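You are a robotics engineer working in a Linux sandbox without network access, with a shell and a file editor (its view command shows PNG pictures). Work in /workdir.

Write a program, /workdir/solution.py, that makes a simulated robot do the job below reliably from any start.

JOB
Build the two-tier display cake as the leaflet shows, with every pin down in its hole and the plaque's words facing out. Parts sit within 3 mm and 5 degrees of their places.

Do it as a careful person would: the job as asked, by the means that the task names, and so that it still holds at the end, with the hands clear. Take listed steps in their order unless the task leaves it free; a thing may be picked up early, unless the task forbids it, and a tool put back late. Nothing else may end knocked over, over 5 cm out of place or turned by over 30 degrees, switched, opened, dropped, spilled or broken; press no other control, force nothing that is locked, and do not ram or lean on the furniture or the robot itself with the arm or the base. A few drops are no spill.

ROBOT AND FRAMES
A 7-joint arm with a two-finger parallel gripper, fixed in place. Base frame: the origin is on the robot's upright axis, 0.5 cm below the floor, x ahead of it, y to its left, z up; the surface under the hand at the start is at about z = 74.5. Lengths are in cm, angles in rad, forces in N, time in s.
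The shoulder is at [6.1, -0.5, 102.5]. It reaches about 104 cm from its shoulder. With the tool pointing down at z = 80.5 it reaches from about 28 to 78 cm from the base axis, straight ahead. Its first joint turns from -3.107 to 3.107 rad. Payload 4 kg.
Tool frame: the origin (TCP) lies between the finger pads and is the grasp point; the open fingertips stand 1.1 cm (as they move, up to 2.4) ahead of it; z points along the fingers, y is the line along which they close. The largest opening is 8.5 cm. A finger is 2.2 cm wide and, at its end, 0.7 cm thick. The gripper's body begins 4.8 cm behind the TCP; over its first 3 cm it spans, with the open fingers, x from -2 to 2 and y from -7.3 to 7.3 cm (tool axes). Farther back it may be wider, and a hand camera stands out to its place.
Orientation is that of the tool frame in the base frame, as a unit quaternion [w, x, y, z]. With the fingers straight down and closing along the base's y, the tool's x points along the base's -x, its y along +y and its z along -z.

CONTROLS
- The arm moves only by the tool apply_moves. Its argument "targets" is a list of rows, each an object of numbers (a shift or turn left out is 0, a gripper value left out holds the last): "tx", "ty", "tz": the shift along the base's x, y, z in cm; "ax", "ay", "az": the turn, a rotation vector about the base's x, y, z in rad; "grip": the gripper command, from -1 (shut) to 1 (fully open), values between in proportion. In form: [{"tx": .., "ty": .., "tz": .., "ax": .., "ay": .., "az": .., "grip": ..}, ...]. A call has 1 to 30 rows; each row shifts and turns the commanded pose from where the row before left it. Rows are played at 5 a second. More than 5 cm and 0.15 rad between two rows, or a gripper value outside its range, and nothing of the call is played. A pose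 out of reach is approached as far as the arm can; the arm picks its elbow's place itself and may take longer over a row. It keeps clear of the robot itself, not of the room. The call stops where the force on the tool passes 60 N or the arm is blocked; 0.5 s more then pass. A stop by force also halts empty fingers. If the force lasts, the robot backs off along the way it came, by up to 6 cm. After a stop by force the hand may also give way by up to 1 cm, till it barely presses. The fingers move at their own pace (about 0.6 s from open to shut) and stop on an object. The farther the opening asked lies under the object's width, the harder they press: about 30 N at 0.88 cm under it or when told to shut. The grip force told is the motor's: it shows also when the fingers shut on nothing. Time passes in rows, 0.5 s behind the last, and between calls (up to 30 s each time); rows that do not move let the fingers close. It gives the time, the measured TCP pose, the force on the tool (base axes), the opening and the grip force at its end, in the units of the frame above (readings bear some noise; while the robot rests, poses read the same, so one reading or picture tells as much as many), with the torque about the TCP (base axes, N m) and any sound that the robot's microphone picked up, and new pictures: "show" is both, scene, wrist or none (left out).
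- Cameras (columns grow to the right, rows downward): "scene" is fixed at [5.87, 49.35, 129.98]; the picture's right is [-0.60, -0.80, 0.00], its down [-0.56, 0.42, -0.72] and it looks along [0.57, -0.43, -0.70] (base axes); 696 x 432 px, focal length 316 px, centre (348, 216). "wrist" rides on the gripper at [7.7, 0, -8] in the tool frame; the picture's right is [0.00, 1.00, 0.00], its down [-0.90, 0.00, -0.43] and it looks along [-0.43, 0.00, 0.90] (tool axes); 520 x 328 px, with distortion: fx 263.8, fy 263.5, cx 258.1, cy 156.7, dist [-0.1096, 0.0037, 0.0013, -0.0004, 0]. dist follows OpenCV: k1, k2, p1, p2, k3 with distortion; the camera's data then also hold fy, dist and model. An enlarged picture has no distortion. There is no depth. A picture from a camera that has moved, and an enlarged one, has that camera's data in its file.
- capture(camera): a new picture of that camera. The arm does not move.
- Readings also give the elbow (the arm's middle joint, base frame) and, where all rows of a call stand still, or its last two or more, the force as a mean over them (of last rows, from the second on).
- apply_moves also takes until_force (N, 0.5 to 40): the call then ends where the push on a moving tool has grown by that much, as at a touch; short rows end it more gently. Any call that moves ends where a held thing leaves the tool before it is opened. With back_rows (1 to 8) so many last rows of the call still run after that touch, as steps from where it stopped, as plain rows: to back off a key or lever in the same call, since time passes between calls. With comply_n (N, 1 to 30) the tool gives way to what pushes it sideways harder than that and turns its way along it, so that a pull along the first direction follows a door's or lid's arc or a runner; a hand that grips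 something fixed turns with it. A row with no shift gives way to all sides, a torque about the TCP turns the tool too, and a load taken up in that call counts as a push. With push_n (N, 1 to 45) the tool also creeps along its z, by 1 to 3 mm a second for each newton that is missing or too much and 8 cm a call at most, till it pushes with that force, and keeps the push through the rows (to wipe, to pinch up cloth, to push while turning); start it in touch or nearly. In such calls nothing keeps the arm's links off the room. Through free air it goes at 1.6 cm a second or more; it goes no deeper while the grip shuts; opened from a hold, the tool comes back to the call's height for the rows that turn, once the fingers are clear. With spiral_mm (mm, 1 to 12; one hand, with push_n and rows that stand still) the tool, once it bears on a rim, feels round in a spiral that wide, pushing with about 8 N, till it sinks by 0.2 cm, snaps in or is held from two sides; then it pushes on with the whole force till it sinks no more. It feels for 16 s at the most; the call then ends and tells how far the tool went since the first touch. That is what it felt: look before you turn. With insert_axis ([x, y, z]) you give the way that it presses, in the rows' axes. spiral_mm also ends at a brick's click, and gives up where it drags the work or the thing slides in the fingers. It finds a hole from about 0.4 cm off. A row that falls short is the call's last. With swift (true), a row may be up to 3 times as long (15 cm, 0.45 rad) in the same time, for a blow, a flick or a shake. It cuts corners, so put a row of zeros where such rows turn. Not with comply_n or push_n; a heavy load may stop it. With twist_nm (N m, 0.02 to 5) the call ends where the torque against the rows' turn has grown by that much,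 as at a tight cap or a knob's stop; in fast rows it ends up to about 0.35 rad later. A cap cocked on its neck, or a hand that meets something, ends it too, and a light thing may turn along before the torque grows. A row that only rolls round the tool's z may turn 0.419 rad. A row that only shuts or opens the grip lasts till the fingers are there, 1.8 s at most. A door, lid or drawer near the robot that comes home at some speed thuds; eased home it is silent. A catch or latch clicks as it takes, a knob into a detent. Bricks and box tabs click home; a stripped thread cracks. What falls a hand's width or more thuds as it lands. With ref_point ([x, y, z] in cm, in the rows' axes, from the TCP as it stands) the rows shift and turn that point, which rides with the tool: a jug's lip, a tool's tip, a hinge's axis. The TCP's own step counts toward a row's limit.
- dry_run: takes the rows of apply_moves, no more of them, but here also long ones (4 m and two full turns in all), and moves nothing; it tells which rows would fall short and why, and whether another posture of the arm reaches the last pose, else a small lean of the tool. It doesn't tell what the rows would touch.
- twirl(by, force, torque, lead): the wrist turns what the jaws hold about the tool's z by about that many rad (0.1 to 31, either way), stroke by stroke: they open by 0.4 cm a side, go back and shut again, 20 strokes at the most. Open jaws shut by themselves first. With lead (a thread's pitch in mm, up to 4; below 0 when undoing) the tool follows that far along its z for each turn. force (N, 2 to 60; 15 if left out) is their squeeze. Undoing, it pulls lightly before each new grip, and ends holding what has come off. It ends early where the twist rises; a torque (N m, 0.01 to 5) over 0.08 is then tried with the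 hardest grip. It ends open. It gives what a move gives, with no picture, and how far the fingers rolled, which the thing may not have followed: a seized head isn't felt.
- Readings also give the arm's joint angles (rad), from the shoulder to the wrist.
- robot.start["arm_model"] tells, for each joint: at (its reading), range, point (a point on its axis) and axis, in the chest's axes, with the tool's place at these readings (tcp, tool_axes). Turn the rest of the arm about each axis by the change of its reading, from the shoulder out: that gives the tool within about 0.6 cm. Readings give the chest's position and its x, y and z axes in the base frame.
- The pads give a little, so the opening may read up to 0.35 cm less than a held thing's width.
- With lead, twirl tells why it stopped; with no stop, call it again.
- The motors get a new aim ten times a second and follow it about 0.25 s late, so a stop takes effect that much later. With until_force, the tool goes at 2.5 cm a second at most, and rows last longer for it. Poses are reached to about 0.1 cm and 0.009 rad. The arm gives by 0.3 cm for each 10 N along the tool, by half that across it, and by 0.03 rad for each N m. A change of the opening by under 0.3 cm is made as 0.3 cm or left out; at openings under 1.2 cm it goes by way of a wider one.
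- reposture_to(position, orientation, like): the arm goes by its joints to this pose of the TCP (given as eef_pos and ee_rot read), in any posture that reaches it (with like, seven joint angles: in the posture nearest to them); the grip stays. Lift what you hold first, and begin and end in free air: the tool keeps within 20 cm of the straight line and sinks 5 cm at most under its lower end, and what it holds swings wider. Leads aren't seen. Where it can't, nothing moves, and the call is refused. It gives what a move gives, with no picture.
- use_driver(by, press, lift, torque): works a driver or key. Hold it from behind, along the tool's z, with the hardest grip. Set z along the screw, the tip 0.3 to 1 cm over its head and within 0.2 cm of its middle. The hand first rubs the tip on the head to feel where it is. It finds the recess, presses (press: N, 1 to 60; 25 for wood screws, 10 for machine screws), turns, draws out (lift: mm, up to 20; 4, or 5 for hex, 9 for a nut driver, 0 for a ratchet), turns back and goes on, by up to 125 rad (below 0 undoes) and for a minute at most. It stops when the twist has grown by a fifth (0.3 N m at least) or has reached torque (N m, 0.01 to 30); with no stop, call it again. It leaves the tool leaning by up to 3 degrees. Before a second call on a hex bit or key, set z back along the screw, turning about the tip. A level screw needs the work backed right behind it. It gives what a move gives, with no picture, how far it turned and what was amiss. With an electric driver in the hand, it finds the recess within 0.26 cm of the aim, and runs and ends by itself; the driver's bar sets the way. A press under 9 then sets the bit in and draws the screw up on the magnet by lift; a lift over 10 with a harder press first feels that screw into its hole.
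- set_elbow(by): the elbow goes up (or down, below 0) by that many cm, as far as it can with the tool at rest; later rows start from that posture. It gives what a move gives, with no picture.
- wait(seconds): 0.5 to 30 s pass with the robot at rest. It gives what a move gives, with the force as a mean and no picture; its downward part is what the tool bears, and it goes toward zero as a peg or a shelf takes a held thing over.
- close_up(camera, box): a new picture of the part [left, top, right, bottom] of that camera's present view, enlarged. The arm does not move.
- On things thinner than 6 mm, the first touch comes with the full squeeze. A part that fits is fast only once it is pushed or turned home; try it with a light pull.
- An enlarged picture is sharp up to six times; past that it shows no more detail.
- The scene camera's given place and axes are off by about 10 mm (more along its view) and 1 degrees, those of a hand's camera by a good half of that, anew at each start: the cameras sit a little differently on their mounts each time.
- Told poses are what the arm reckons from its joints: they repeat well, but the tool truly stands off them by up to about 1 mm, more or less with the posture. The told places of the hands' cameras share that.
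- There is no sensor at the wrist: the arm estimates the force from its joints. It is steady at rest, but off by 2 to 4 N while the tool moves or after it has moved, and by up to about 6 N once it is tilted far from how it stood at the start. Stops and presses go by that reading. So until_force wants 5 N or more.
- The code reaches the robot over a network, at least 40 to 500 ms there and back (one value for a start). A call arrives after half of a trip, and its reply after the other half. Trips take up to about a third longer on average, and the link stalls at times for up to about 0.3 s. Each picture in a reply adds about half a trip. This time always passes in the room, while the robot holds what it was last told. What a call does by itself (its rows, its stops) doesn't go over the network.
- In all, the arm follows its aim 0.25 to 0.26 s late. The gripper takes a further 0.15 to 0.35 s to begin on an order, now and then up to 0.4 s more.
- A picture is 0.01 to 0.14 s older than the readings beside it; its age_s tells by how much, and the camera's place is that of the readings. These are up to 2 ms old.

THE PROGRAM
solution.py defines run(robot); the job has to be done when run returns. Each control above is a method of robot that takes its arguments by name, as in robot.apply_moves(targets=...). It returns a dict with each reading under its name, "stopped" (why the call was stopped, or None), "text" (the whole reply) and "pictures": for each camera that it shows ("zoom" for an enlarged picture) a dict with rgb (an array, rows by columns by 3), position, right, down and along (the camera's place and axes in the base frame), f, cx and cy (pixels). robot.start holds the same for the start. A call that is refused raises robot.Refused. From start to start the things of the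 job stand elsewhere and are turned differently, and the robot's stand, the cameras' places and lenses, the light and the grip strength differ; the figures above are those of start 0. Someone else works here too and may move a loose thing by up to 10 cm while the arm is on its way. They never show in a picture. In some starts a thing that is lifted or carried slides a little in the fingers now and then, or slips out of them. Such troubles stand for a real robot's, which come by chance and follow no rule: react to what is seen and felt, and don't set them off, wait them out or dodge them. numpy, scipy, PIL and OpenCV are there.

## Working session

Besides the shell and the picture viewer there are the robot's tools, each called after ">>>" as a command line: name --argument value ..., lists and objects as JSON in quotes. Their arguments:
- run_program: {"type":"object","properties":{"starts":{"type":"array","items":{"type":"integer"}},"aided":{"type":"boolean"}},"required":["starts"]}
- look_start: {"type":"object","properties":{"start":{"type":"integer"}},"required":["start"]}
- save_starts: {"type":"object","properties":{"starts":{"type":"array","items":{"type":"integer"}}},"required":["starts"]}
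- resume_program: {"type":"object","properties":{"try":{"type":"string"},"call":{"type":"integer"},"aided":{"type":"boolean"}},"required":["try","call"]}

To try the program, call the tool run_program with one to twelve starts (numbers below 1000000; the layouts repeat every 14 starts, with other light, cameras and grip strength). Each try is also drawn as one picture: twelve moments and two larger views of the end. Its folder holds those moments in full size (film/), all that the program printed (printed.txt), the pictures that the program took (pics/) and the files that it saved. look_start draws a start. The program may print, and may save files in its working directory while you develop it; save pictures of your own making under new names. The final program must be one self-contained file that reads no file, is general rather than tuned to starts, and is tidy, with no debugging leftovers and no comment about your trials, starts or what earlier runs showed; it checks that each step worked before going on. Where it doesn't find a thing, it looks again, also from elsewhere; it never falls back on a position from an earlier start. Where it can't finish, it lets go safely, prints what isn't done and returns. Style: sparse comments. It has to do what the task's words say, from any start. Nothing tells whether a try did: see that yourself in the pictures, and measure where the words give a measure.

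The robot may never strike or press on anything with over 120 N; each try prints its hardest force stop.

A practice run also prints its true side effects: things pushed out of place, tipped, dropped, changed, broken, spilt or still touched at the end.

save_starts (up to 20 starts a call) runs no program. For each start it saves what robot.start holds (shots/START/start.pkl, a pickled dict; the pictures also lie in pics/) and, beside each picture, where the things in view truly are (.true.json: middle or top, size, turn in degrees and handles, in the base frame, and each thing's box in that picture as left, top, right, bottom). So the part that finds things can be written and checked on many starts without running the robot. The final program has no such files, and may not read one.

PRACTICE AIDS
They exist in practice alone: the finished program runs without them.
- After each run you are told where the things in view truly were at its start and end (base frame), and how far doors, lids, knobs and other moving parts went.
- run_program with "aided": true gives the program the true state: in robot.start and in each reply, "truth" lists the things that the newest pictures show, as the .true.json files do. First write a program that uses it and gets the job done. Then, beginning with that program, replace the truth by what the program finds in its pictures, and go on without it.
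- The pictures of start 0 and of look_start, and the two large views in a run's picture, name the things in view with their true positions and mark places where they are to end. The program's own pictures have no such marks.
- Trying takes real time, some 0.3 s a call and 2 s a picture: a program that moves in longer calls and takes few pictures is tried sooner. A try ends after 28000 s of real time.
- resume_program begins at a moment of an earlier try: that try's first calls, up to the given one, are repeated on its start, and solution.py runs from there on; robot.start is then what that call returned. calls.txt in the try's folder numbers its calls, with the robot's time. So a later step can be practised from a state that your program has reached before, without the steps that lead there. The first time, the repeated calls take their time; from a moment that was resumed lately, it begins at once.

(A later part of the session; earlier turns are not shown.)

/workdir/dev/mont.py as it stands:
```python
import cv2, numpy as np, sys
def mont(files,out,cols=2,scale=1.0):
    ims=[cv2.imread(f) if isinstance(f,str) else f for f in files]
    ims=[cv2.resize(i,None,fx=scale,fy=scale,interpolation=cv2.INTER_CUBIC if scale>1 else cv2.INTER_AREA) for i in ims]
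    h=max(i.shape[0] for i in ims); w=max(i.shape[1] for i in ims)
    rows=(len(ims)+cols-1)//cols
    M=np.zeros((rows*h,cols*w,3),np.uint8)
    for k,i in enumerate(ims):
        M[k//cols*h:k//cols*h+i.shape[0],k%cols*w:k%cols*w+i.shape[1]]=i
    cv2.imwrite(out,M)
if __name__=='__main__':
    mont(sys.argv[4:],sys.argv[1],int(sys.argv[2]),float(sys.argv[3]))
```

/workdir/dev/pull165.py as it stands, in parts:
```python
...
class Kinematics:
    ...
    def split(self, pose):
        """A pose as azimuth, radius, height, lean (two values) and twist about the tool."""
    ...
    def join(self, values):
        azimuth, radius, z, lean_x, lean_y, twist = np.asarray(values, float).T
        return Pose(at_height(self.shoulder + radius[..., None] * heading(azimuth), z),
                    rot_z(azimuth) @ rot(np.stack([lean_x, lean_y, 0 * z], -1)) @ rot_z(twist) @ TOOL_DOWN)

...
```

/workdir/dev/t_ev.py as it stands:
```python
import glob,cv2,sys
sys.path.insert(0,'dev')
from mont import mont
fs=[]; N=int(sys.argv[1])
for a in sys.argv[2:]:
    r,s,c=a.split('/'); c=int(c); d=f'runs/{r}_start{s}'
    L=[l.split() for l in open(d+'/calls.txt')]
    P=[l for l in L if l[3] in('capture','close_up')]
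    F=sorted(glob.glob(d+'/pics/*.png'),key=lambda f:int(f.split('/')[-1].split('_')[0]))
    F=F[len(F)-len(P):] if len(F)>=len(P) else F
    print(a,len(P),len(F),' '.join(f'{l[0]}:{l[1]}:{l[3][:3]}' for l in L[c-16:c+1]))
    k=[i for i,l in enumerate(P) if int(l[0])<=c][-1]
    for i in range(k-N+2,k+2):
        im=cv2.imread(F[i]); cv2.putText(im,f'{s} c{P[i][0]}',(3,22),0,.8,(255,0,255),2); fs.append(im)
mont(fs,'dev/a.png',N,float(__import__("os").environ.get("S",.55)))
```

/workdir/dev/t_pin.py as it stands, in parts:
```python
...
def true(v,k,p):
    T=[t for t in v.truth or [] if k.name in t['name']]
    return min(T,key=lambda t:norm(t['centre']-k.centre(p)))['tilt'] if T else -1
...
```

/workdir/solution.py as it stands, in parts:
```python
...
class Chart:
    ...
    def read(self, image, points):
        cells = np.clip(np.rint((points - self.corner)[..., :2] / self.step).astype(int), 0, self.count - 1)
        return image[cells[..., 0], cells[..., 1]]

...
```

```bash
cd /workdir && cat > dev/t_seq.py <<'E'
import sys,glob
for d in sorted(glob.glob(f'runs/{sys.argv[1]}_start*')):
    L=[l.split() for l in open(d+'/calls.txt')]
    m={'apply_moves':'m','capture':'C','close_up':'Z','reposture_to':'R','set_elbow':'e','wait':'w','dry_run':'d'}
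    s=''.join(m.get(l[3],'?') for l in L)
    print(d,len(s),[ ' '.join(l) for l in L if len(l)>4][:8])
    for i in range(0,len(s),200): print('  ',i+1,s[i:i+200])
E
python3 dev/t_seq.py 060
```

```text
runs/060_start174 740 []
   1 mRmCmCmCmCmCmCmCemCemCmCmCmCmCmCmCmCmCmCmCmCmCemCZmZmZmZmZmZmZmmmZmmmZemRmCZmmmmmZmZmZmZmZmZmZmemmZmmmZmmmmmmmZmZmZmmmZmmmZmmCZmmmmmZmZemZmZmmmZmmmZmmmmmmmZmZmZmemmmZmmmZmmCZmmmmmZmZmZmZmmmZmmmZmmmmmm
   201 mZmZmZmmmZmmmZmmCZmmmmmZmZmZmZmemRmmZmmmZmmCZmmmmmZmZmZmZmZmZmZmmmZmmmZmmmmmmZmZmZmmmZmmmZemRmmmmmmZmZmZmemmZmmmZmCZmmmmmZmZmZmZmmmZmmmZmmmmmemZmZmZmmmZmmmZmmCZmmmmmZmZmZmZmemmZmmmZemCZmmmmmZmmZmZmZmm
   401 mZmmmZmmmmmmZmZmZmmmZmmmZmCZmmmmmZmZmZmZmmmZmmmZmmmmmmZmZmZmmmZmmmZmCZmmmmmZmZemZmZmmmZmmmZmCZmmmmmZmZmZmZmmmZmmmZmmCZmmmmmZmZmZmZmmmZmmmZmmCZmmmmmZmZmZmmmmZmmmZmCmCmCmZmmmmmCmCmCmZmmmmCmCmCmZmmmmmZmZ
   601 mZmmmZmmmZmCZmmmmmmmZmZmZmmmZmmmZmmCZmmmmmZmZmZmmmZmmmZmmCZmmmmmZmZmZmmmZmmmZmmCZmmmmmZmZmZmmmZmmmZmCZmmmmmZmZmZmmmZmmmZmmCZmmmmmZmCmCmCmmCm
runs/060_start175 855 []
   1 mRmCmCmCmCmCmCmCemCemCmCmCmCmCmCmCmCmCemRmCmCmCmCemCZmZmZmZmZmZmZmemmZmmmZmmCZmmmmmZmZmZmZmmmZmmmZmmmmmemZmZmZmmmZmmmZmmmmmmZmZmZmmmZmmmZmmmmmmZemRmZmZmmmZmmmZmmCZmmmmmZmZmZmZmmmmZmmmZmmmmmmZmZmmZmmmZ
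   201 mmmZmmmmmmZmZmZmmmZmmmZmCZmmmmmZmZmZmZmmmZmmmZmmmmmmZmmZmZmemRmmZmmmZmCZmmmmmZmZmmZemZmmmZmmmZmmmmmmZmZmZmemRmmZmmmZmmCZmmmmmZmZmZmZmmmZmmmZmmmmmmZmZmZmmmZmmmZmCZmmmmmZmZmZmZmmmZmmmZmmmmmmZmZmZmemRmmZ
   401 mmmZmmCZmmmmmZmZmZmZmmmmZmmmZmCZmmmmmZmZmZmZmemRmmZmmmZemRRRRmeRmCZmmmmmZmZmZmZmmmZmmmZmmmmmmmZmZmZmemRmmZmmmZmmCZmmmmmZmZmZmZmmmZmmmZmCZmmmmmZmZmZmZmmmZmmmZmmCZmmmmmZmZmZmZmmmZmmmZmmCZmmmmmZmZmZmmmmZ
   601 mmmmmmmmmmmZmmCmCmCemRmZmmmmmCmCmCmZmmmmCmCmCmZmmmmmmCmCmCmZmmmmmmmmmmmCmCmCmZmmmmmmmmmmmmmmCmCmCmZmmmmmmmmZmZmmZmmmZmmmZmmCZmmmmmmmmZmZmZmmmZmmmZmmCZmmmmmmmZmZmZmmmZmmmZmCZmmmmmZmZmZmmmZmmmZmCZmmmmmZ
   801 mZmZmmmZmmmZmmCZmmmmmmmZmZmZmmmZmmmZmCZmmmmmZmCmCmCmmCm
runs/060_start176 769 []
   1 mRmCmCmCmCmCmCmCmCmCmCmCmCmCmCmCmCmCmCmCmCmCemCZmZmZmZmZmZmZmmmZmmmZmCZmmmmmZmZmZmmZmmmmZmmmZmmmmmmmZmZmZmmmZmmmZmmCZmmmmmZmZmZmZmmmZmmmZmmmmmmZmZmZmmmZmmmZmCZmmmmmZmZmZmZmmmZmmmZmmmmmmZmZmZmmmZmmmZmm
   201 CZmmmmmZmZmZmZmmmmZmmmZemRmmmmmmZmZmZmmmZmmmZmmmmmmemCmCmCmCmmCmCmCmCmCmCmCemCemCmCmCmCmCmCmCmCmCmCmZemZmmZmmmZmmmZemRmmmmmmZmZmZmmmZmmmZmCZmmmmmZmZmZmZmmmZmmmZmCZmmmmmZmZmZmZmmmZmmmZmCZmmmmmZmZmZmZmm
   401 mZmmmZmmmmmmZmZmZmmmZmmmZmmCZmmmmmZmZmZmZmmmZmmmZmmCZmmmmmZmZmZmZmmmZmmmZemRmmmmmmZmZmZmmmZmmmZmCZmmmmmZmZemmZmZmmmZmmmZmCZmmmmmZmZmZmZmmmZmmmZmmCZmmmmmZmZmZmZmmmZmmmZmmCZmmmmmZmZmZmmmZmmmZmCmCemRmCmZ
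   601 mmmmCmCmCmZmmmmCmCmCmZmmmmmZmZmZmmmZmmmZmmCZmmmmmmZmZmZmmmmZmmmZmCZmmmmmZmZmZmmmZmmmZmmCZmmmmmZmZmZmmmZmmmZmCZmmmmmZmZmZmmmZmmmZmmCZmmmmmZmZmZmmmZmmmZmCZmmmmmZmCmCmCemCm
runs/060_start177 834 []
   1 mRmCmCmCmCmCmCmCmCmCmCmCmCmCmCmCmCmCmCmCmCmCmmCZmZmZmZmZmZmmZmmmZmmmZmCZmmmmmZmZmZmZmmmZmmmZmmmmmmZmZmZmmmZmmmZmCZmmmmmZmZmZmZmmmZmmmZmmmmmmZmZmZmmmZmmmmmmmemCmCmCmCmemCmCmCmCmCmCmCmCmCmCmCmCmCmCmCmCm
   201 CmCmZmZmZmmmZmmmZmmmmmmZmZmZmmmZmmmZmmCZmmmmmmmmmmmmCmCmCmCmmCmCmCmCmCmCmCmCmCmCmCmCemCmCmCmCmCmCmZmZmZmmmmZmmmZmmCZmmmmmZmZmZmZmmmZmmmZmmmmmmmZmZmZmemmZmmmZmmCZmmmmmZmZmZmZmmmmZmmmZmCZmmmmmZmZmZemZmm
   401 mZmmmZmmmmmmZmZmmZmmmmZmmmZmCZmmmmmZmZmZmZmmmZmmmZmmmmmmmZmZmZmemmZmmmZmmCZmmmmmZmZmZmZmmmZmmmZmCZmmmmmZmZmZmZmmmZmmmZmmmmmmZmZmZmemmZmmmZemRmCZmmmmmZmZmZmZmmmZmmmZmCZmmmmmZmZmmZemZmmmZmmmZmCZmmmmmZmZ
   601 mZmZmmmZmmmZmCZmmmmmZmZmZmZmmmZmmmZmCZmmmmmZmZmZmmmZmmmmmmmZmCmCmCmZmmmmCmCmCmZmmmmCmCmCmZmmmmmZmZmZmmmZmmmZmCZmmmmmZmZmZmmmZmmmZmCZmmmmmZmZmZmmmZmmmZmmCZmmmmmZmZmZmmmZmmmZmCZmmmmmZmZmZmmmZmmmZmmCZmmm
   801 mmZmZmZmmmZmmmZmCZmmmmmZmCmCmCmmCm
runs/060_start178 732 []
   1 mRmCmCmCmCmCmCmCmCmCmCmCmCmCmCmCmCmCmCmCmCmCmCZmZmZmZmZmZmZmmmZmmmZmCmCmCmCmCmCZmmmmmZmZmZmZmmmmZmmmZmmmmmmZmZmZmmmZmmmZmmmmmmZmZmZmmmZmmmZemRmCZmmmmmZemRmZmmZemZmmmZmmmZmmmmmmmZmZmZmmmZmmmZmCZmmmmemR
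   201 mCZmmmmmZemRmZmZmZmmmZmmmZmmmmmmZmZmZmemmmZmmmZmCZmmmmmZmZmZmZmmmmZmmmZmmmmmmmZmZmZmmmZmmmZmmCZmmmmmZmZmZmZmmmZmmmZmmmmmmmZmZmZmmmZmmmZmmCZmmmmmZmZmZmZmmmZmmmZmmCZmmmmmZmZmZmZmmmmZmmmZmmCZmmmmmZmZmZmZ
   401 mmmZmmmZmmmmmmmZmZmZmmmZmmmZmCZmmmmmZmZmZmZmmmZmmmZmmmmmmZmZmZmmmZmmmZmCZmmmmmZmZmZmZmmmZmmmZmCZmmmmmZmZmZmZmmmZmmmZmCZmmmmmZmZmZmZmmmZmmmZmCZmmmmmZmZmZmmmZmmmmmmmZmCmCmCmZmmmmCmCmCmZmmmmmZmmZmZmmmZmm
   601 mZmCZmmmmmZmZmZmmmZmmmZmCZmmmmmmmZmZmZmmmZmmmZmmCZmmmmmmmZmZmZmmmZmmmZmCZmmmmmZmZmZmmmZmmmZmCZmmmmmZmZmZmmmZmmmZmmCZmmmmmZmCmCmCmmCm
runs/060_start179 736 []
   1 mRmCmCmCmCmCmCmCmCmCmCmCmCmCmCmCmCmCmCmCmCmCemCZmZmZmZmZmZmZmmmZmmmZmCZmmmmmZmZmZmmZmmmZmmmZmmmmmmZmZmZmmmZmmmZmCZmmmmmZmZmZmZmmmZmmmZmmmmmmmZmZmZmmmZmmmZmmCZmmmmmZmZmZmZmmmZmmmZmmmmmmZmZmZmmmZmmmZmmC
   201 ZmmmmmZmZmZmZmmmZmmmZmmmmmmmZmZmZmmmZmmmZmmCZmmmmmZmZmZmZmmmZmmmZmCZmmmmmZemZmZmZmemmmZmmmZmmmmmmmZmZmZmmmZmmmZmCZmmmmmZmZmZmZmmmZmmmZmmmmmmemZmZmZmemRmmZmmmZmmCZmmmmmZmZmZmZmmmZmmmZmmmmmmemZmZmZmmmZm
   401 mmZemmCZmmmmmZmZmZmZmmmmZmmmZmmmmmmZmZmZmemRmmZmmmZmCZmmmmmZmZmZmZmmmZmmmZmCZmmmmmZmZmZmZmmmZmmmZmCZmmmmmZmZmZemZmZmZmZmmmmZmmmZmCZmmmmmZmZmZmmmZmmmmmmmmmZmmCmCmCmZmmmmCmCemRmCmZmmmmCmCemRmCmZmmmmmZmZ
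   601 mZmmmZmmmZmCZmmmmmZmZmZmmmZmmmZmCZmmmmmZmZmZmmmZmmmZmCZmmmmmZmZmZmmmZmmmZmmCZmmmmmZmZmZmmmZmmmZmmCZmmmmmZmZmZmmmZmmmZmCZmmmmmZmCmCmCemCm
runs/060_start180 666 []
   1 mRmCmCmCmCmCmCmCmCmCmCmCmCemCmCmCmCmCmCmCmCmCemCZmZmZmZmZmZmZmmmZmmmZmCZmmmmmZmZmZmmZmmmmZmmmZmmmmmmZmZmZmmmZmmmZmmCZmmmmmZmZmZmZmmmmZmmmZmmmmmmmZmZmZmmmZmmmZmmCZmmmmmZemZmZmZmmmZmmmZmmmmmmZmZmZmmmmZm
   201 mmZmmCZmmmmmZmmZemZmZmmmZmmmZmmmmmmmZmZmZmmmZmmmZmCZmmmmmZmZmZmZmmmZmmmZmmmmmmZmZmZmmmZmmmZmmCZmmmmmZmZmZmZmmmZmmmZmCZmmmmmZmZmZmmZmmmmZmmmZmmCZmmmmmZmZemZmZmmmZmmmZmCZmmmmmZmZmZmZmmmmZmmmZmmCZmmmmmZm
   401 ZmZmZmmmZmmmZmCZmmmmmZmZmZmmZmmmZmmmZmCZmmmmmZmZmZmZmZmZmmZmmmZmmmZmmCZmmmmmZmZmZmmmZmmmmmmmZmCmCemRmCmZmmmmCmCemRmCmZmmmmmZmZmZmmmZmmmZmCZmmmmmZmZmZmmmZmmmZmCZmmmmmZmmZmZmmmZmmmZmmCZmmmmmZmZmZmmmZmmm
   601 ZmmCZmmmmmZmZmZmmmZmmmZmCZmmmmmmZmZmZmmmZmmmZmCZmmmmmmmZmCmCmCemCm
runs/060_start181 702 []
   1 mRmCmCmCmCmCmCmCmCmCmCmCmCmCmCmCmCmCmCmCmCmCmCZmZmZmZmZmZmZmmmZmmmZmCZmmmmmZmZmZmZmmmZmmmZmmmmmmmZmZmZmmmZmmmZmCZmmmmmZmZmZemZmmmZmmmZmmmmmmZmZmZmemmZmmmZmmCZmmmmmZmZmZmZmmmZmmmZmmmmmmZmZmZmmmmZmmmZmC
   201 ZmmmmmZmZmZmZmmmZmmmZmmmmmmZmZmZmmmZmmmZmmCZmmmmmZmZmZmZmmmZmmmZmCZmmmmmZmZmZmZmmmZmmmZmmmmmmZmZmZmmmmZmmmZmCZmmmmmZmZmZmZmemmZmmmZmmCZmmmmmZmZmZmZmmmZmmmZmmmmmmZmZmZmmmZmmmZmCZmmmmmZemRmZmZmZmmmmZmmm
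   401 ZmmmmmmZmZmZmemRmmZmmmZmmCZmmmmmZmZmmZmZmmmZmmmZmmCZmmmmmZmZmmZmZmmmZmmmZmCZmmmmmZmZmZemZmmmZmmmZmmCZmmmmmZemZmmZmmmmZmmmmmZmCmCmCmZmmmmCmCemRmCmZmmmmCmCmCmZmmmmmZmZmZmmmZmmmZmCZmmmmmZmZmZmmmZmmmZmCZm
   601 mmmmZmZmZmmmZmmmZmCZmmmmmZmZmZmmmZmmmZmmCZmmmmmZmmZmZmmmZmmmZmCZmmmmmZmZmZmmmZmmmZmmCZmmmmmZmCmCmCmmCm
runs/060_start182 688 []
   1 mRmCmCmCmCmCmCmCmCmCmCmCmCmCmCmCmCmCmCmCmCmCmCZmZmZmZmZmZmmZmmmZmmmZmCZmmmmmZmZmZmmZmmmZmmmZmmmmmemZmZmZmmmZmmmZmmCZmmmmmZmZmZmZmmmZmmmZmmmmmmmZmZmZmmmmZmmmZmmCZmmmmmCZmmmmmZmZmZmZmmmZmmmZmmCZmmmmmZem
   201 ZmZmZmmmZmmmZmmmmmmZmZmZmmmZmmmZmCZmmmmmZmZmZmZmmmZmmmZmmmmmmmZmZmZmmmZmmmZmmCZmmmmmZmZmZmZmmmZmmmZmmmmmmZmZmZmmmmZmmmZmCZmmmmmZmZmZmZmemmZmmmZmmCZmmmmmZmZmZmZmmmZmmmZmmmmmmZmZmZmmmZmmmZmmCZmmmmmZmZmZ
   401 mZmmmZmmmZmCZmmmmmZmZmZmmZmmmZmmmZmCZmmmmmZmZmZmZmmmZmmmZmCZmmmmmZmZmZmZmZmZmZmmmZmmmZmmCZmmmmmZmZmmZmmmZmmmmmmmmmmmZmmCmCmCmZmmmmCmCmCmZmmmmmZmZmZmmmZmmmZmCZmmmmmZmZmZmmmZmmmZmCZmmmmmmmZmmZmZmmmZmmmZ
   601 mCZmmmmmZmZmZmmmZmmmZmmCZmmmmmZmZmZmmmZmmmZmCZmmmmmZmZmZmZmZmmmZmmmZmCZmmmmmZmCmCmCemmCm
runs/060_start183 681 []
   1 mRmCmCmCmCmCmCmCmCmCmCmCmCmCmCmCmCmCmCmCmCmCmCZmZmZmZmZmZmZmmmZmmmZmCZmmmmmZmZmZmZmmmmZmmmZmmCZmmmmmZmZmZmZmmmZmmmZmmmmmmZmZmZmmmZmmmZmmCZmmmmmZmZmZmZmmmZmmmZmmmmmmZmZmZmmmZmmmZmCZmmmmmZmmZmZmmZmmmZmm
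   201 mZmmmmmmZmZmZmmmZmmmZmmCZmmmmmZmZmZmZmmmmZmmmZmmCZmmmmmZmZmZmZmmmmZmmmZmmmmmmemZmZmZmemmZmmmZmmCZmmmmmZmZmZmZmmmZmmmZmCZmmmmmZmZmZmZmmmmZmmmZmCZmmmmmZmZmZmZmmmZmmmZmmmmmemZmZmZmemmZmmmZmCZmmmmmZmZmZmZ
   401 mmmZmmmZmmCZmmmmmZmZmZmZmmmZmmmZmCZmmmmmZmZmZmZmmmZmmmZmmmmmmZmZmZmmmZmmmZmCZmmmmmZmZmmZmmmmZmmmZemRmCmCemRmCmZmmmmCmCmCmZmmmmCmCmCmZmmmmmZmZmZmmmZmmmZmmCZmmmmmZmZmZmmmZmmmZmmCZmmmmmZmZmZmmmZmmmZmmCZm
   601 mmmmZmZmZmmmZmmmZmmCZmmmmmZmZmZmmmZmmmZmCZmmmmmZmZmZmmmZmmmZmmCZmmmmmZemCmCmCmmCm
```

```bash
cd /workdir && grep -n "^def \|^class \|    def " solution.py | sed -n 120,260p
```

```text
917:    def crowding(self, tool, width, room):
926:    def roomy(self, tool, opening, load=NOTHING, margin=2.0):
930:    def in_sight(self, point, eyes):
937:class Mover:
940:    def __init__(self, arm, camera, kinematics):
943:    def route(self, goal, relief):
949:        def free(a, b, margin):
953:        def ways_up(end, height):
967:    def route_from_above(self, goal, relief):
979:    def travel(self, goal, relief):
999:    def untwist(self, goal, relief):
1017:    def turn_wrist_over(self, joints):
1028:    def viewpoint(self, point, relief, distance, wanted=None, unlike=()):
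1055:    def look_at(self, point, relief, distance, radius=None, **options):
1073:def find_board(views, chart, table_heights, likely, dimmest=0.85):
1086:def pair_holes(view, pixels, places, reach):
1095:def match_holes(view, near, pattern, stretch):
1113:def calibrate(views, mount, top):
1122:    def misses(values):
1138:def slot_score(view, slot):
1145:def seen_holes(view, places, reach):
1151:def fit_marks(marks, pivot, play, axes=np.eye(3)):
1153:    def move(values):
1157:    def misses(values):
1174:def find_leaflet(views, table, cake):
1203:    def printed(radius):
1212:def squared_off(patch, outline):
1214:    def sides(way):
1228:class Finder:
1231:    def __init__(self, views, chart, cake, leaflet):
1248:    def seen(self, colour, *heights):
1252:    def best(self, score, least, apart, height):
1257:    def spot(self, image, radius, inner, outer_radius):
1260:    def white_things(self, radius, height):
1266:    def outlined(self, kind, finds, reach=1.5):
1279:    def behind_front_edge(self):
1291:    def table_top(self):
1300:    def find_racks(self):
1314:    def fruit(self, colour):
1317:    def small_cakes(self):
1320:    def tipped_small_cakes(self):
1324:    def standing_plaques(self):
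1329:    def lying_plaques(self, lost_at):
1338:    def standing_pillars(self):
1344:    def lying_pillars(self):
1348:    def standing_candles(self):
1353:    def lying_candles(self):
1365:def refit(kind, pose, views, play, axes=np.eye(3), sunk=False, fewest_holes=3):
1379:def refit_held(kind, pose, view):
1394:def pin_shows(kind, pose, views, times):
1399:def blob_centre(view, colour, near):
1415:def best_fit(kind, guesses, views, tries=3):
1417:    def merit(poses):
1430:def measure_fruit(kind, near, views):
1447:def socket_score(pose, shifts, view, margin):
1454:def measure_upright(kind, near, views):
1471:def words_in_front(pose, view):
1480:def measure_plaque(near, views):
1495:def measure_fallen(kind, pose, views):
1505:def measure(kind, near, grounds, views):
1524:class Part:
1531:    def centre(self):
1535:    def upright(self):
1540:class Seat:
1548:def leaflet_steps():
1555:class Scene:
1558:    def __init__(self, cake):
1566:    def pose_of(self, seat):
1569:    def ground(self, point):
1573:    def seat_under(self, kind, pose):
1582:    def is_home(self, seat, pose):
1586:    def landmarks(self):
1591:    def track_cake(self, views):
1611:    def match_cake(self, views, top):
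1626:    def take_stock(self, views):
1648:    def choose(self, kind, searches):
1650:        def trust(find):
1667:    def refute(self, part):
1673:    def heights(self, without=None):
1676:        def stamp(points):
1695:    def relief(self, without=None, spare=1.0):
1698:    def open_spots(self, without, shoulder):
1702:        def distance_in(area):
1723:class Grasp:
1729:    def __getitem__(self, index):
1733:def fruit_between_pads(kind, tool, depth, off):
1746:def grasp_at(kind, grip, spot, angle, skew, side):
1760:def grasps_of(kind):
1769:class Plan:
1779:def cheapest(plans):
1783:class Planner:
1786:    def __init__(self, kinematics, scene, part, spare=1.0):
1790:    def access(self, poses, grasps, room, lift=2.5):
1810:    def seating(self, poses, grasps):
1817:    def rests(self):
1824:    def plan(self, seats):
1832:        def with_grasp(k, further_cost, **goal):
1862:    def places_to_put_down(self, grasp, first_choice):
1874:class Surveyor:
1877:    def __init__(self, mover):
1881:    def sweep(self, azimuth, table, relief):
1893:    def look_around(self, point, relief, distance, slope, turn=0.0):
1897:    def set_up(self, overview):
1919:    def find_slot(self):
1927:    def find_cake_again(self, slope=0.5):
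1942:    def survey(self):
1950:    def inspect(self):
1961:    def measure(self, part):
1999:def way_up(tool):
2004:def centred(kind, in_tool, grasp):
2011:class Hand:
2014:    def __init__(self, surveyor):
2020:    def held_pose(self):
2023:    def hold(self, part, grasp):
2027:    def go_above(self, tool, way, relief):
2032:    def rise(self, heights, way):
2035:    def squeeze(self, kind, width):
2044:    def grip(self, part, plan):
2084:    def lift(self):
2088:    def has_part(self):
2100:    def check_grasp(self):
2112:    def planner(self):
2115:    def feel_down(self, pose, start):
2127:    def press(self, pose):
2137:    def let_go(self):
2143:    def put_down(self, first_choice):
2156:    def see_cake(self, relief):
2167:    def hover(self, seat, turn):
2185:    def find_hidden_pins(self, seat):
2197:    def insert(self, seat):
2219:    def leave(self, seat, goal):
2233:class Builder:
2236:    def __init__(self, surveyor):
2239:    def plan(self, part, seats):
2246:    def advance(self, seats):
2274:    def way_out(self, part, seats):
2285:    def recover(self):
2290:    def fill(self, kind):
2304:    def undone(self):
2307:    def build(self):
2315:    def withdraw(self):
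```

```bash
cd /workdir && sed -n 2011,2347p solution.py
```

```text
class Hand:
    """Takes, carries and sets down one part at a time."""

    def __init__(self, surveyor):
        self.surveyor, self.mover, self.scene = surveyor, surveyor.mover, surveyor.scene
        self.arm, self.camera, self.kin = surveyor.arm, surveyor.camera, surveyor.kin
        self.part = self.grasp = self.as_taken = None
        self.pin_seen = False

    def held_pose(self):
        return self.arm.pose @ self.grasp.tool.inverse()

    def hold(self, part, grasp):
        self.part, self.grasp = part, grasp
        self.arm.load = grasp.tool.inverse().carry(part.kind.points) if part else NOTHING

    def go_above(self, tool, way, relief):
        stops = self.kin.drawn_in(tool.shifted(outer([4.0, 6.0, 8.0, 11.0], way)))
        roomy = relief.roomy(stops, self.arm.opening, self.arm.load)
        self.mover.travel(stops[roomy.argmax() if roomy.any() else 2], relief)

    def rise(self, heights, way):
        self.arm.play(self.kin.drawn_in(self.arm.pose.shifted(outer(heights, way)), 0.4))

    def squeeze(self, kind, width):
        """Closes the fingers on a part; on the small cake, which a full grip can crush, no harder than needed."""
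        for under in (0.3, 0.42, 0.54, 0.66) if kind is SMALL_CAKE else ():
            self.arm.set_opening(width - under)
            if self.arm.grip_force > FIRM_GRIP:
                return
            self.arm.set_opening(width + 0.4)
        self.arm.set_opening(width - SQUEEZE)

    def grip(self, part, plan):
        arm, kind, tool = self.arm, part.kind, plan.tool
        arm.set_opening(plan.grasp.width + plan.room)
        overhung = kind is SMALL_CAKE and not part.upright
        way = unit(way_up(tool) - overhung * tool.z)
        self.go_above(tool, way, self.scene.relief())
        above = arm.pose
        try:
            if not arm.slide(tool.shifted(2.5 * way), until_force=12):
                raise Setback(f"something is in the way to the {kind.name}")
            view = self.camera.close(part.centre, kind.reach + 0.7)
            seen = refit(kind, part.pose, [view], [0.1, 0.1, 0.03, 0.005, 0.005, 0.005], sunk=part.upright)
            if seen is None or norm(kind.centre(seen) - part.centre) > 0.55:
                self.scene.lost_at[kind] = part.centre
                raise Setback(f"the {kind.name} has been moved")
            shift = kind.centre(seen) - part.centre
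            flat = kind in (PLAQUE, CANDLE) and not part.upright  # the fingertips have to brush the ground
            part.pose, tool = part.pose.shifted(shift), tool.shifted(shift - 0.15 * flat * UP)
            arm.play(tool.shifted(outer(np.linspace(2.3, 0, 8), way)), until_force=8)
            if not arm.stopped and norm(arm.pose.p - tool.p) > 0.25:
                arm.slide(tool, 0.3, until_force=8)
            if norm(arm.pose.p - tool.p) > 0.5:
                raise Setback(f"the fingers did not get down to the {kind.name}")
            if arm.stopped and not flat:
                arm.slide(arm.pose.shifted(0.2 * UP))
            narrowest = kind.width(kind.middle) if kind.round else plan.grasp.width
            self.squeeze(kind, narrowest)
            if not narrowest - 0.5 < arm.opening < plan.grasp.width + 0.45:
                arm.set_opening(max(arm.opening, plan.grasp.width) + plan.room)
                raise Setback(f"the fingers missed the {kind.name}")
        except TROUBLE:
            arm.slide(above)
            self.kin.failures.append(tool)
            raise
        self.scene.loose.remove(part)
        self.scene.lost_at.pop(kind, None)
        in_tool = centred(kind, arm.pose.inverse() @ part.pose, plan.grasp)
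        self.hold(part, Grasp(in_tool.inverse(), min(plan.grasp.width, arm.opening + 0.25)))
        self.as_taken, self.pin_seen = self.grasp, False

    def lift(self):
        axis = self.held_pose().z
        self.rise([0.3, 0.7, 1.2, 1.8, 2.8, 4.0], axis if 0.9 < axis[2] < 0.997 else UP)

    def has_part(self):
        """Whether the part is still held; fingers that have gone slack are shut again first."""
        arm = self.arm
        for _ in range(3):
            if self.part and (arm.slipped or arm.grip_force < SLACK_GRIP):
                arm.set_opening(arm.asked)
        if self.part and (arm.opening < self.grasp.width - 0.55 or arm.grip_force < 1.5):
            self.scene.lost_at[self.part.kind] = arm.pose.p
            arm.set_opening(self.grasp.width + RELEASE_ROOM)
            self.hold(None, None)
        return self.part is not None

    def check_grasp(self):
        """Sees how the part lies in the fingers now."""
        arm, kind = self.arm, self.part.kind
        if not self.has_part():
            raise Setback(f"the {kind.name} slipped out of the fingers")
        view = self.camera.close(kind.centre(self.held_pose()), kind.reach + 0.5)
        pose = arm.pose @ self.as_taken.tool.inverse()
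        seen = refit_held(kind, pose, view)
        if seen:
            self.hold(self.part, Grasp(seen.inverse() @ arm.pose, self.grasp.width))
        self.pin_seen |= not kind.round or pin_evidence(kind, self.held_pose()[None], view)[0] > 0.05

    def planner(self):
        return Planner(self.kin, self.scene, self.part, spare=0.4)

    def feel_down(self, pose, start):
        """Lowers the held part to a pose, gently from a height on; gives the height at which it touched."""
        arm, tool, end = self.arm, pose @ self.grasp.tool, -1.0
        above = tool.shifted(max(arm.pose.p[2] - tool.p[2] - 4.5, start + 0.2) * UP)
        if arm.play([*line(arm.pose, above, 2), *line(above, tool.shifted((start + 0.1) * UP), 2)], until_force=12):
            arm.play(tool.shifted(outer(np.arange(start, end, -0.12), UP)), until_force=6)
        height = arm.pose.p[2] - tool.p[2]
        if not arm.stopped and height > end + 0.35:
            arm.slide(arm.pose.shifted((height - end) * UP))
            return height + 0.1
        return height if arm.stopped else np.inf

    def press(self, pose):
        """Pushes the held part gently down toward a pose as long as it gives way; gives the height that is left."""
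        arm, tool = self.arm, pose @ self.grasp.tool
        for _ in range(6):
            height = arm.pose.p[2]
            arm.slide(Pose(at_height(tool.p, height - (0.5 if self.part.kind is CANDLE else 0.65)), tool.R), 0.2)
            if height - arm.pose.p[2] < 0.1:
                break
        return arm.pose.p[2] - tool.p[2]

    def let_go(self):
        arm = self.arm
        arm.set_opening(max(arm.opening, self.grasp.width) + RELEASE_ROOM)
        self.hold(None, None)
        self.rise([0.4, 1.0, 1.8, 2.8, 4.2, 6.0], way_up(arm.pose))

    def put_down(self, first_choice):
        kind, planner = self.part.kind, self.planner()
        for rest in planner.places_to_put_down(self.grasp, first_choice):
            tool = rest @ self.grasp.tool
            self.go_above(tool, way_up(tool), planner.relief)
            touch = self.feel_down(rest, 0.7 if rest.z[2] < 0.9 else PIN_LENGTH + 0.5)
            if touch < (1.6 if kind is SMALL_CAKE else 0.72):
                self.scene.loose.insert(0, Part(kind, rest))
                return self.let_go()
            self.lift()
            self.check_grasp()
        raise Setback(f"there is no place to put the {kind.name} down")

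    def see_cake(self, relief):
        """Checks the cake's place from above a seat; the small cake hides it there, so that is moved to each side."""
        above, views = self.arm.pose, [self.camera.wide()]
        if self.part.kind is SMALL_CAKE:
            for side in (-1, 1):
                with suppress(Setback):
                    self.mover.travel(self.kin.drawn_in(above.shifted(side * 11 * above.y + 3 * UP)), relief)
                    views.append(self.camera.wide())
            self.mover.travel(above, relief)
        return self.scene.track_cake(views)

    def hover(self, seat, turn):
        """Brings the part over its seat and looks at both; gives the pose that the part is to take."""
        scene, kind = self.scene, self.part.kind
        for looked_around in (False, True):
            planner = self.planner()
            cost, turned = planner.seating((scene.pose_of(seat) @ Pose(R=rot_z(turn)))[None], self.grasp[None])
            if cost.min() == np.inf:
                raise Setback(f"the {kind.name} cannot be seated as it is held")
            on_cake = scene.cake.inverse() @ turned[0, 0]
            above = (turned[0, 0] @ self.grasp.tool).shifted((HOVER - min(seat.place[2], 0)) * UP)
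            self.mover.travel(self.kin.drawn_in(above), planner.relief)
            if self.see_cake(planner.relief) or looked_around:
                self.check_grasp()
                return scene.cake @ on_cake
            if kind is SMALL_CAKE:  # it would swing in the fingers while the hand looks around
                raise Setback("the large cake has been moved")
            self.surveyor.find_cake_again()

    def find_hidden_pins(self, seat):
        """The turn in which the small cake's pins, set a little aside, meet the pillars' rims; and at what height."""
        found = []
        for turn in rad([0, 60]):
            found.append((self.feel_down(self.hover(seat, turn) @ Pose(R=rot_z(rad(13.5))), PIN_LENGTH + 0.6), turn))
            self.lift()
            if found[-1][0] == np.inf:
                raise Setback("the small cake finds no pillars under it")
            if found[-1][0] > 0.8:
                break
        return max(found)

    def insert(self, seat):
        """Feels for the seat's hole with the pin, at first where it is seen and then around that place."""
        arm, kind = self.arm, self.part.kind
        rim, turn = self.find_hidden_pins(seat) if kind is SMALL_CAKE else (ON_THE_RIM, 0.0)
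        for offsets in PROBES:
            seen = self.hover(seat, turn)
            if not self.pin_seen:
                raise Setback(f"the pin of the {kind.name} does not point down")
            across = unit(at_height(arm.pose.y, 0))
            for goal in seen.shifted(offsets @ np.array([np.cross(UP, across), across])):
                depth = rim - self.feel_down(goal, rim + 0.4)
                if depth > (-0.3 if kind is CANDLE else 0.2):
                    depth = rim - self.press(goal)
                if depth > (0.25 if kind is CANDLE else 0.58):  # a candle that sticks would lift the small cake
                    return self.leave(seat, seen)
                if depth < -0.5:
                    break
                arm.slide(arm.pose.shifted((0.55 + max(depth, 0)) * UP), 0.4)
            self.lift()
        seat.doubtful = kind in (PILLAR, CANDLE)
        raise Setback(f"the {kind.name} does not go into its seat")

    def leave(self, seat, goal):
        """Lets the part go in its seat and sees whether it is home."""
        kind = self.part.kind
        self.let_go()
        view = self.camera.close(kind.centre(goal), kind.reach + 0.7)
        pose = refit(kind, goal, [view], [0.05, 0.05, 0.2, 0.01, 0.01, 0.01], sunk=True)
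        seat.filled = pose is not None and self.scene.is_home(seat, pose)
        if not seat.filled:
            seat.doubtful = True
            self.scene.loose.insert(0, Part(kind, goal))


# ---------------------------------------------------------------- the job

class Builder:
    """Works through the leaflet."""

    def __init__(self, surveyor):
        self.surveyor, self.scene, self.hand = surveyor, surveyor.scene, Hand(surveyor)

    def plan(self, part, seats):
        plan = Planner(self.surveyor.kin, self.scene, part).plan(seats)
        if plan.cost > 8:
            tight = Planner(self.surveyor.kin, self.scene, part, spare=0.6).plan(seats)
            plan = tight if tight.cost + 3 < plan.cost else plan
        return plan

    def advance(self, seats):
        """Takes one part a step closer to one of some empty seats of its kind."""
        scene, hand, kind = self.scene, self.hand, seats[0].kind
        part = next((part for part in scene.loose if part.kind is kind), None)
        if part is None:
            raise Setback(f"no loose {kind.name} is in sight")
        self.surveyor.measure(part)
        scene.loose.remove(part)
        seat = scene.seat_under(kind, part.pose)
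        if seat and scene.is_home(seat, part.pose):
            seat.filled = True
            return
        scene.loose.append(part)
        seats = [seat] if seat else [seat for seat in seats if not seat.doubtful] or seats
        plan = self.plan(part, seats)
        if plan.cost == np.inf:
            seat, (part, plan) = None, self.way_out(part, seats)
        hand.grip(part, plan)
        if seat:
            goal = Pose(scene.pose_of(seat).p, rot(swing(part.pose.z, UP)) @ part.pose.R)
            hand.press(goal)
            return hand.leave(seat, goal)
        hand.lift()
        hand.check_grasp()
        if plan.seat:
            return hand.insert(plan.seat)
        hand.put_down(plan.rest)

    def way_out(self, part, seats):
        """A neighbour of a part and a plan to move it away, or else the part itself and a very tight grasp."""
        for other in sorted(self.scene.loose, key=lambda other: flat_distance(other.centre, part.centre)):
            if other is not part and flat_distance(other.centre, part.centre) < 7 + other.kind.reach:
                self.surveyor.measure(other)
                if (plan := self.plan(other, seats if other.kind is part.kind else [])).cost < np.inf:
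                    return other, plan
        if (plan := Planner(self.surveyor.kin, self.scene, part, spare=0.3).plan(seats)).cost < np.inf:
            return part, plan
        raise Setback(f"the {part.kind.name} cannot be gripped where it lies")

    def recover(self):
        if self.hand.has_part():
            self.hand.put_down(self.hand.part.pose)
        self.surveyor.survey()

    def fill(self, kind):
        seats, setback = [seat for seat in self.scene.seats if seat.kind is kind], None
        for _ in range(9 + 8 * len(seats)):
            empty = [seat for seat in seats if not seat.filled]
            if not empty:
                return
            try:
                if setback:
                    self.recover()
                setback = self.advance(empty)
            except TROUBLE as error:
                setback = error
        raise Setback(setback or f"the {kind.name} could not be seated")

    def undone(self):
        return [seat for seat in self.scene.seats if not seat.filled]

    def build(self):
        for _ in range(3):
            for kind in dict.fromkeys(seat.kind for seat in self.undone()):
                self.fill(kind)
            self.surveyor.inspect()
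            if not self.undone():
                return

    def withdraw(self):
        """Sets down whatever is still held and takes the hand away from the cake."""
        hand, scene, arm, kin = self.hand, self.scene, self.hand.arm, self.hand.kin
        with suppress(*TROUBLE):
            if hand.has_part():
                hand.put_down(hand.part.pose)
        for spot in scene.open_spots(None, kin.shoulder):
            with suppress(Setback):
                above = Pose(spot + 24 * UP, rot_z(bearing(spot - kin.shoulder)) @ TOOL_DOWN)
                hand.mover.travel(kin.drawn_in(above), scene.relief())
                break
        with suppress(Setback):
            if hand.has_part():
                arm.slide(Pose(at_height(arm.pose.p, scene.table), arm.pose.R), 0.4, until_force=6)
                hand.let_go()


def run(robot):
    arm = Arm(robot)
    surveyor = Surveyor(Mover(arm, Camera(robot, arm), Kinematics(robot.start)))
    try:
        surveyor.set_up(View(robot.start["pictures"]["scene"], Mount()))
    except TROUBLE as error:
        return print(f"Nothing is done: {error}.")
    builder = Builder(surveyor)
    try:
        builder.build()
    except TROUBLE as error:
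        print(f"Stopped: {error}.")
    finally:
        builder.withdraw()
    missing = ", ".join(seat.kind.name for seat in builder.undone())
    print(f"Not in place: {missing}." if missing else "The cake is built.")
```

```bash
cd /workdir && S=.62 python3 dev/t_ev.py 5 060/176/246 060/177/156 060/177/250 060/178/197 060/182/166
```

```text
060/176/246 255 255 231:538.0:app 232:540.5:app 233:540.9:clo 234:544.0:app 235:544.3:clo 236:548.3:app 237:548.7:clo 238:551.6:app 239:554.3:app 240:556.5:app 241:556.9:clo 242:559.5:app 243:561.9:app 244:563.9:app 245:564.3:clo 246:566.0:app 247:567.5:app
060/177/156 283 283 141:293.6:clo 142:297.1:app 143:297.2:clo 144:299.4:app 145:299.5:clo 146:301.9:app 147:304.9:app 148:306.9:app 149:307.0:clo 150:309.3:app 151:310.9:app 152:312.8:app 153:314.0:app 154:315.2:app 155:316.4:app 156:318.0:app 157:321.9:set
060/177/250 283 283 235:459.4:app 236:459.5:clo 237:466.0:app 238:468.9:app 239:469.0:cap 240:469.2:clo 241:472.2:app 242:475.3:app 243:476.7:app 244:477.9:app 245:479.7:app 246:486.1:app 247:489.1:app 248:491.1:app 249:494.2:app 250:495.8:app 251:497.6:app
060/178/197 236 236 182:378.1:clo 183:381.1:app 184:384.6:app 185:386.7:app 186:386.8:clo 187:389.2:app 188:391.4:app 189:394.1:app 190:394.3:clo 191:401.5:app 192:401.6:cap 193:402.0:clo 194:405.0:app 195:407.4:app 196:408.5:app 197:410.4:app 198:414.9:set
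060/182/166 226 226 151:319.7:app 152:321.7:app 153:321.9:clo 154:324.2:app 155:325.9:app 156:327.7:app 157:327.9:clo 158:334.4:app 159:336.0:app 160:336.2:cap 161:336.5:clo 162:339.4:app 163:341.7:app 164:342.8:app 165:344.6:app 166:345.5:app 167:345.7:cap
```

View /workdir/dev/a.png

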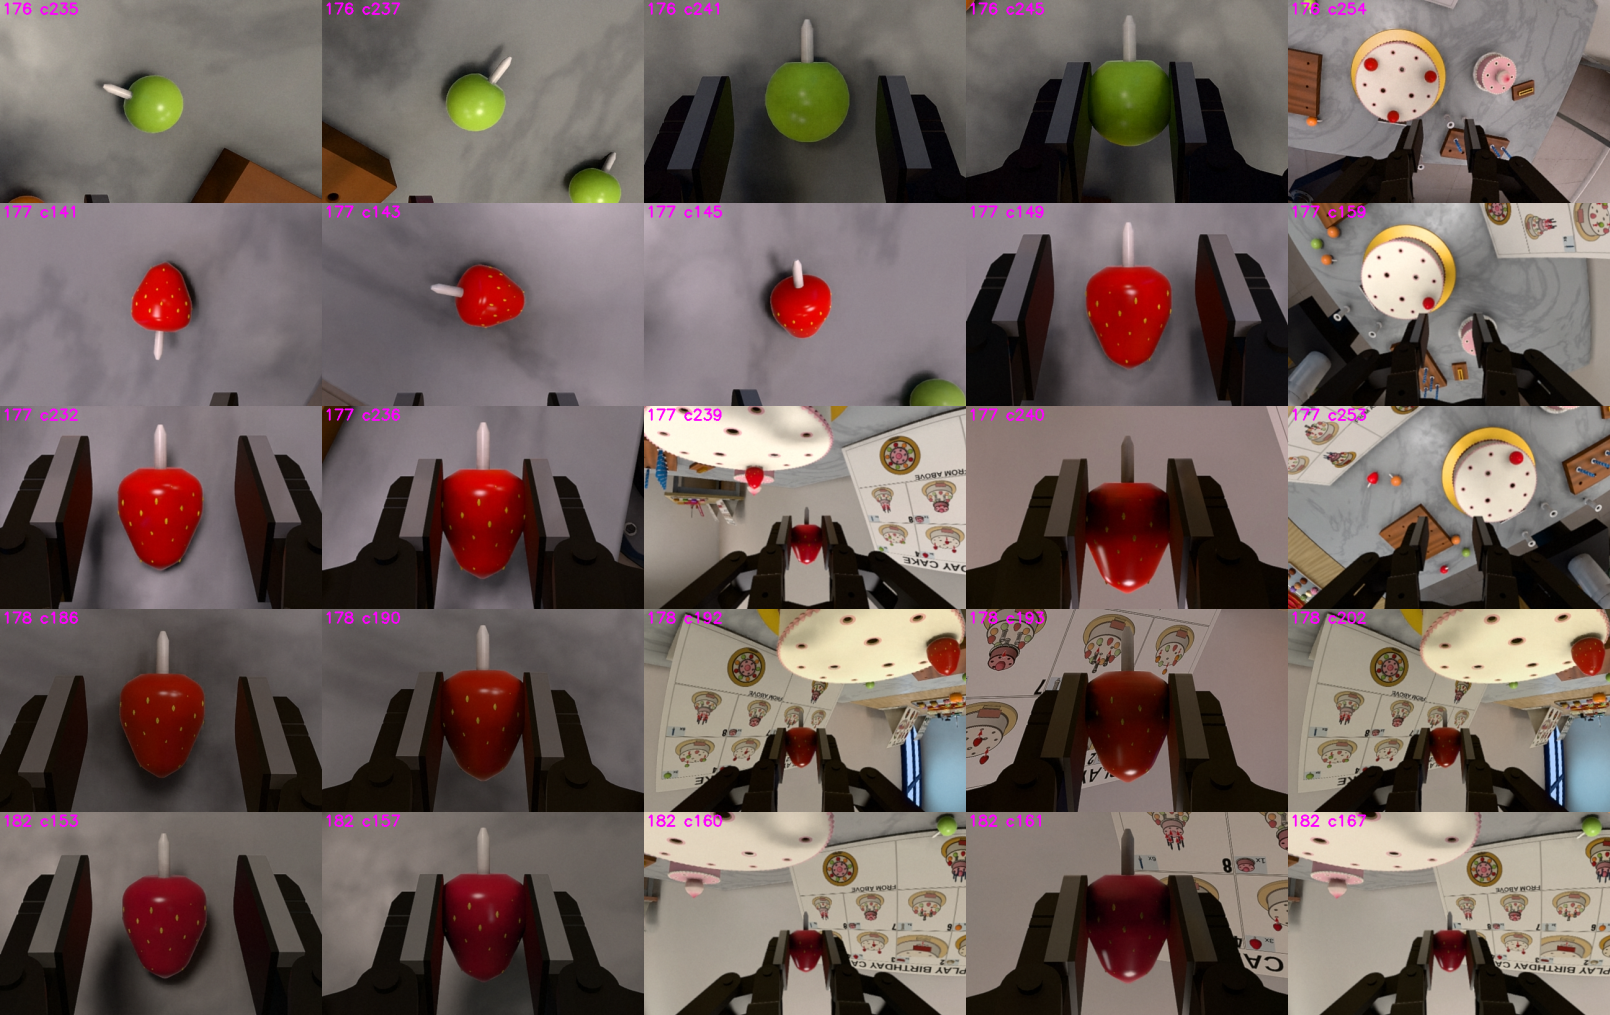

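```bash
cd /workdir && cat dev/x_run.py | head -120; sed -n 1540,1590p solution.py; python3 - <<'E'
import json,glob
f=sorted(glob.glob('/workdir/shots/0/pics/*.true.json'))[0]
print(open(f).read()[:1500])
E
```

```text
def run(robot):
    sys.stdout=open('out.txt','w'); robot=Spy(robot)
    try: main(robot)
    except Exception: traceback.print_exc(file=sys.stdout)
    xsave(); sys.stdout.flush()
def main(robot):
    arm=Arm(robot); cam=Camera(robot,arm); kin=Kinematics(robot.start); mv=Mover(arm,cam,kin)
    chart=Chart(np.array([30.,0,0]),100); table=74.5
    top=find_board([View(robot.start['pictures']['scene'],Mount())],chart,table)
    relief=Relief(chart,np.full((chart.count,)*2,table+16))
    here=kin.split(arm.pose); az=bearing(top-kin.shoulder)
    arm.slide(arm.pose.shifted(UP*max(0,109-here[2])),4)
    P=kin.join([here[0],52,109,0,0,0]); arm.reposture(P,kin.tidy_joints(P)); print(arm.joints)
    t=time.time(); V=[]
    def sv(r,lean,offs):
        for o in offs:
            mv.travel(kin.join([az+rad(o),r,table+30,0,-rad(lean),0]),relief); V.append(cam.wide()); print(arm.joints)
    offs=np.array([-58,-30,-2,26,54])*1.0
    if here[0]>az: offs=offs[::-1]
    sv(50,24,offs); sv(60,42,offs[::-1])
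    top=find_board(V,Chart(top,25),table); print(top,time.time()-t)
    W=[]
    def cal():
        for a in (0,90,180,270):
            mv.face(top,relief,28,wanted=UP+.55*heading(az+rad(a))); W.append(cam.wide()); print(arm.joints,kin.split(arm.pose))
    cal(); cam.learn_colours(W,top)
    cake=calibrate(W+V,cam.mount,top); print(cake.p,np.degrees(bearing(cake.x)),time.time()-t)
    T={t['name']:t for l in LOG for t in l[5]}; print(T['large display cake'])
    np.save('cal.npy',np.r_[cam.mount.shift,rotvec(cam.mount.turn),cake.p,bearing(cake.x),cam.casts['wrist'],cam.casts['zoom'],cam.on_tool.p,rotvec(cam.on_tool.R)])
    small=np.array(T['small display cake']['centre']) if 'small display cake' in T else None
    # leaflet
    mv.travel(kin.join([az,60,table+30,0,-rad(42),0]),relief); cam.close(top+heading(az)*22+UP*2,25)
    if small is not None:
        table=cake.p[2]-7.8
        mv.face(small+UP,relief,24,wanted=UP); cam.close(small,7)
class Seat:
    """A part's place, in the large cake's frame; a doubtful one may hold a part that is not home."""
    kind: Kind
    place: np.ndarray
    filled: bool = False
    doubtful: bool = False


def leaflet_steps():
    places = {PLAQUE: [SLOT], STRAWBERRY: FRUIT_HOLES[0::3], GREEN_BALL: FRUIT_HOLES[1::3],
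              ORANGE_BALL: FRUIT_HOLES[2::3], PILLAR: PILLAR_HOLES, SMALL_CAKE: [UPPER_TIER],
              CANDLE: UPPER_TIER + CANDLE_HOLES}
    return [Seat(kind, place) for kind in places for place in places[kind]]


class Scene:
    """The large cake with its seats, the loose parts, and what else stands on the table."""

    def __init__(self, cake):
        self.cake, self.leaflet, self.table = cake, None, cake.p[2] - CAKE_HEIGHT
        self.chart = Chart(cake.p, 72)
        self.seats, self.loose, self.false_finds = leaflet_steps(), [], []
        self.plaque_stand, self.lost_at = None, {}
        self.racks = self.furniture = np.zeros(self.chart.points.shape[:2], np.float32)
        self.bare, self.known_top = self.racks > 0, [cake.p]

    def pose_of(self, seat):
        return self.cake @ Pose(seat.place)

    def ground(self, point):
        from_cake, rack = flat_distance(point, self.cake.p), self.chart.read(self.racks, point)
        return self.table + (CAKE_HEIGHT if from_cake < 9 else BOARD_HEIGHT if from_cake < 12 else rack)

    def seat_under(self, kind, pose):
        """The seat whose hole holds the pin of a part at this pose, or None."""
        for seat in self.seats:
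            off = self.pose_of(seat).inverse() @ pose
            if seat.kind is kind and norm(off.p[:2]) < 0.4 and abs(off.p[2]) < 0.85 and off.z[2] > 0.95 \
                    and (kind is not PLAQUE or off.x[0] > 0.99):
                return seat
        return None

    def is_home(self, seat, pose):
        off = seat.kind.centre(pose) - seat.kind.centre(self.pose_of(seat))
        return norm(off[:2]) < 0.28 and -0.45 < off[2] < 0.24 and angle_between(pose.z, UP) < rad(4.5)

    def landmarks(self):
        """The seats on the uppermost top."""
        upper = any(seat.filled for seat in self.seats if seat.kind is SMALL_CAKE)
        return [seat for seat in self.seats if (seat.kind is CANDLE) == upper and seat.kind.symmetry > 3]

{"time_s": 0.0, "things": [{"name": "large display cake", "centre": [52.3, 22.5, 78.4], "size": [24.0, 24.0, 7.8], "yaw": -81.0, "tilt": 0, "foot_top_z": [74.5, 82.3], "box": [266, 179, 367, 267]}, {"name": "wax strawberry", "centre": [48.2, 36.3, 75.8], "size": [2.6, 2.6, 4.5], "yaw": 117.0, "tilt": 110, "foot_top_z": [73.3, 78.3], "box": [263, 255, 284, 268]}, {"name": "green melon ball", "centre": [33.0, 44.6, 76.0], "size": [2.7, 2.7, 3.8], "yaw": -68.0, "tilt": 111, "foot_top_z": [73.6, 78.5], "box": [260, 332, 282, 349]}, {"name": "orange melon ball", "centre": [33.9, 56.9, 75.7], "size": [2.7, 2.7, 3.8], "yaw": -174.0, "tilt": 85, "foot_top_z": [73.9, 77.5], "box": [186, 370, 208, 394]}, {"name": "wax strawberry", "centre": [54.6, 56.0, 75.8], "size": [2.6, 2.6, 4.5], "yaw": 171.0, "tilt": 110, "foot_top_z": [73.3, 78.3], "box": [156, 280, 181, 295]}, {"name": "green melon ball", "centre": [67.1, 45.4, 76.0], "size": [2.7, 2.7, 3.8], "yaw": -117.0, "tilt": 111, "foot_top_z": [73.6, 78.5], "box": [193, 220, 206, 236]}, {"name": "orange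 melon ball", "centre": [60.1, 46.1, 75.5], "size": [2.7, 2.7, 3.8], "yaw": 134.0, "tilt": 60, "foot_top_z": [73.2, 77.8], "box": [204, 240, 217, 256]}, {"name": "wax strawberry", "centre": [36.9, 24.9, 75.8], "size": [2.6, 2.6, 4.5], "yaw": 91.0, "tilt": 111, "foot_top_z": [73.4, 78.3], "box": [338, 263, 358, 277]}, {"name": "green melon ball", "centre": [48.4, 39.4, 76.3], "size": [2.7, 2.7, 3.8], "yaw": -111.0, "tilt": 144, "foot_top_z"
```

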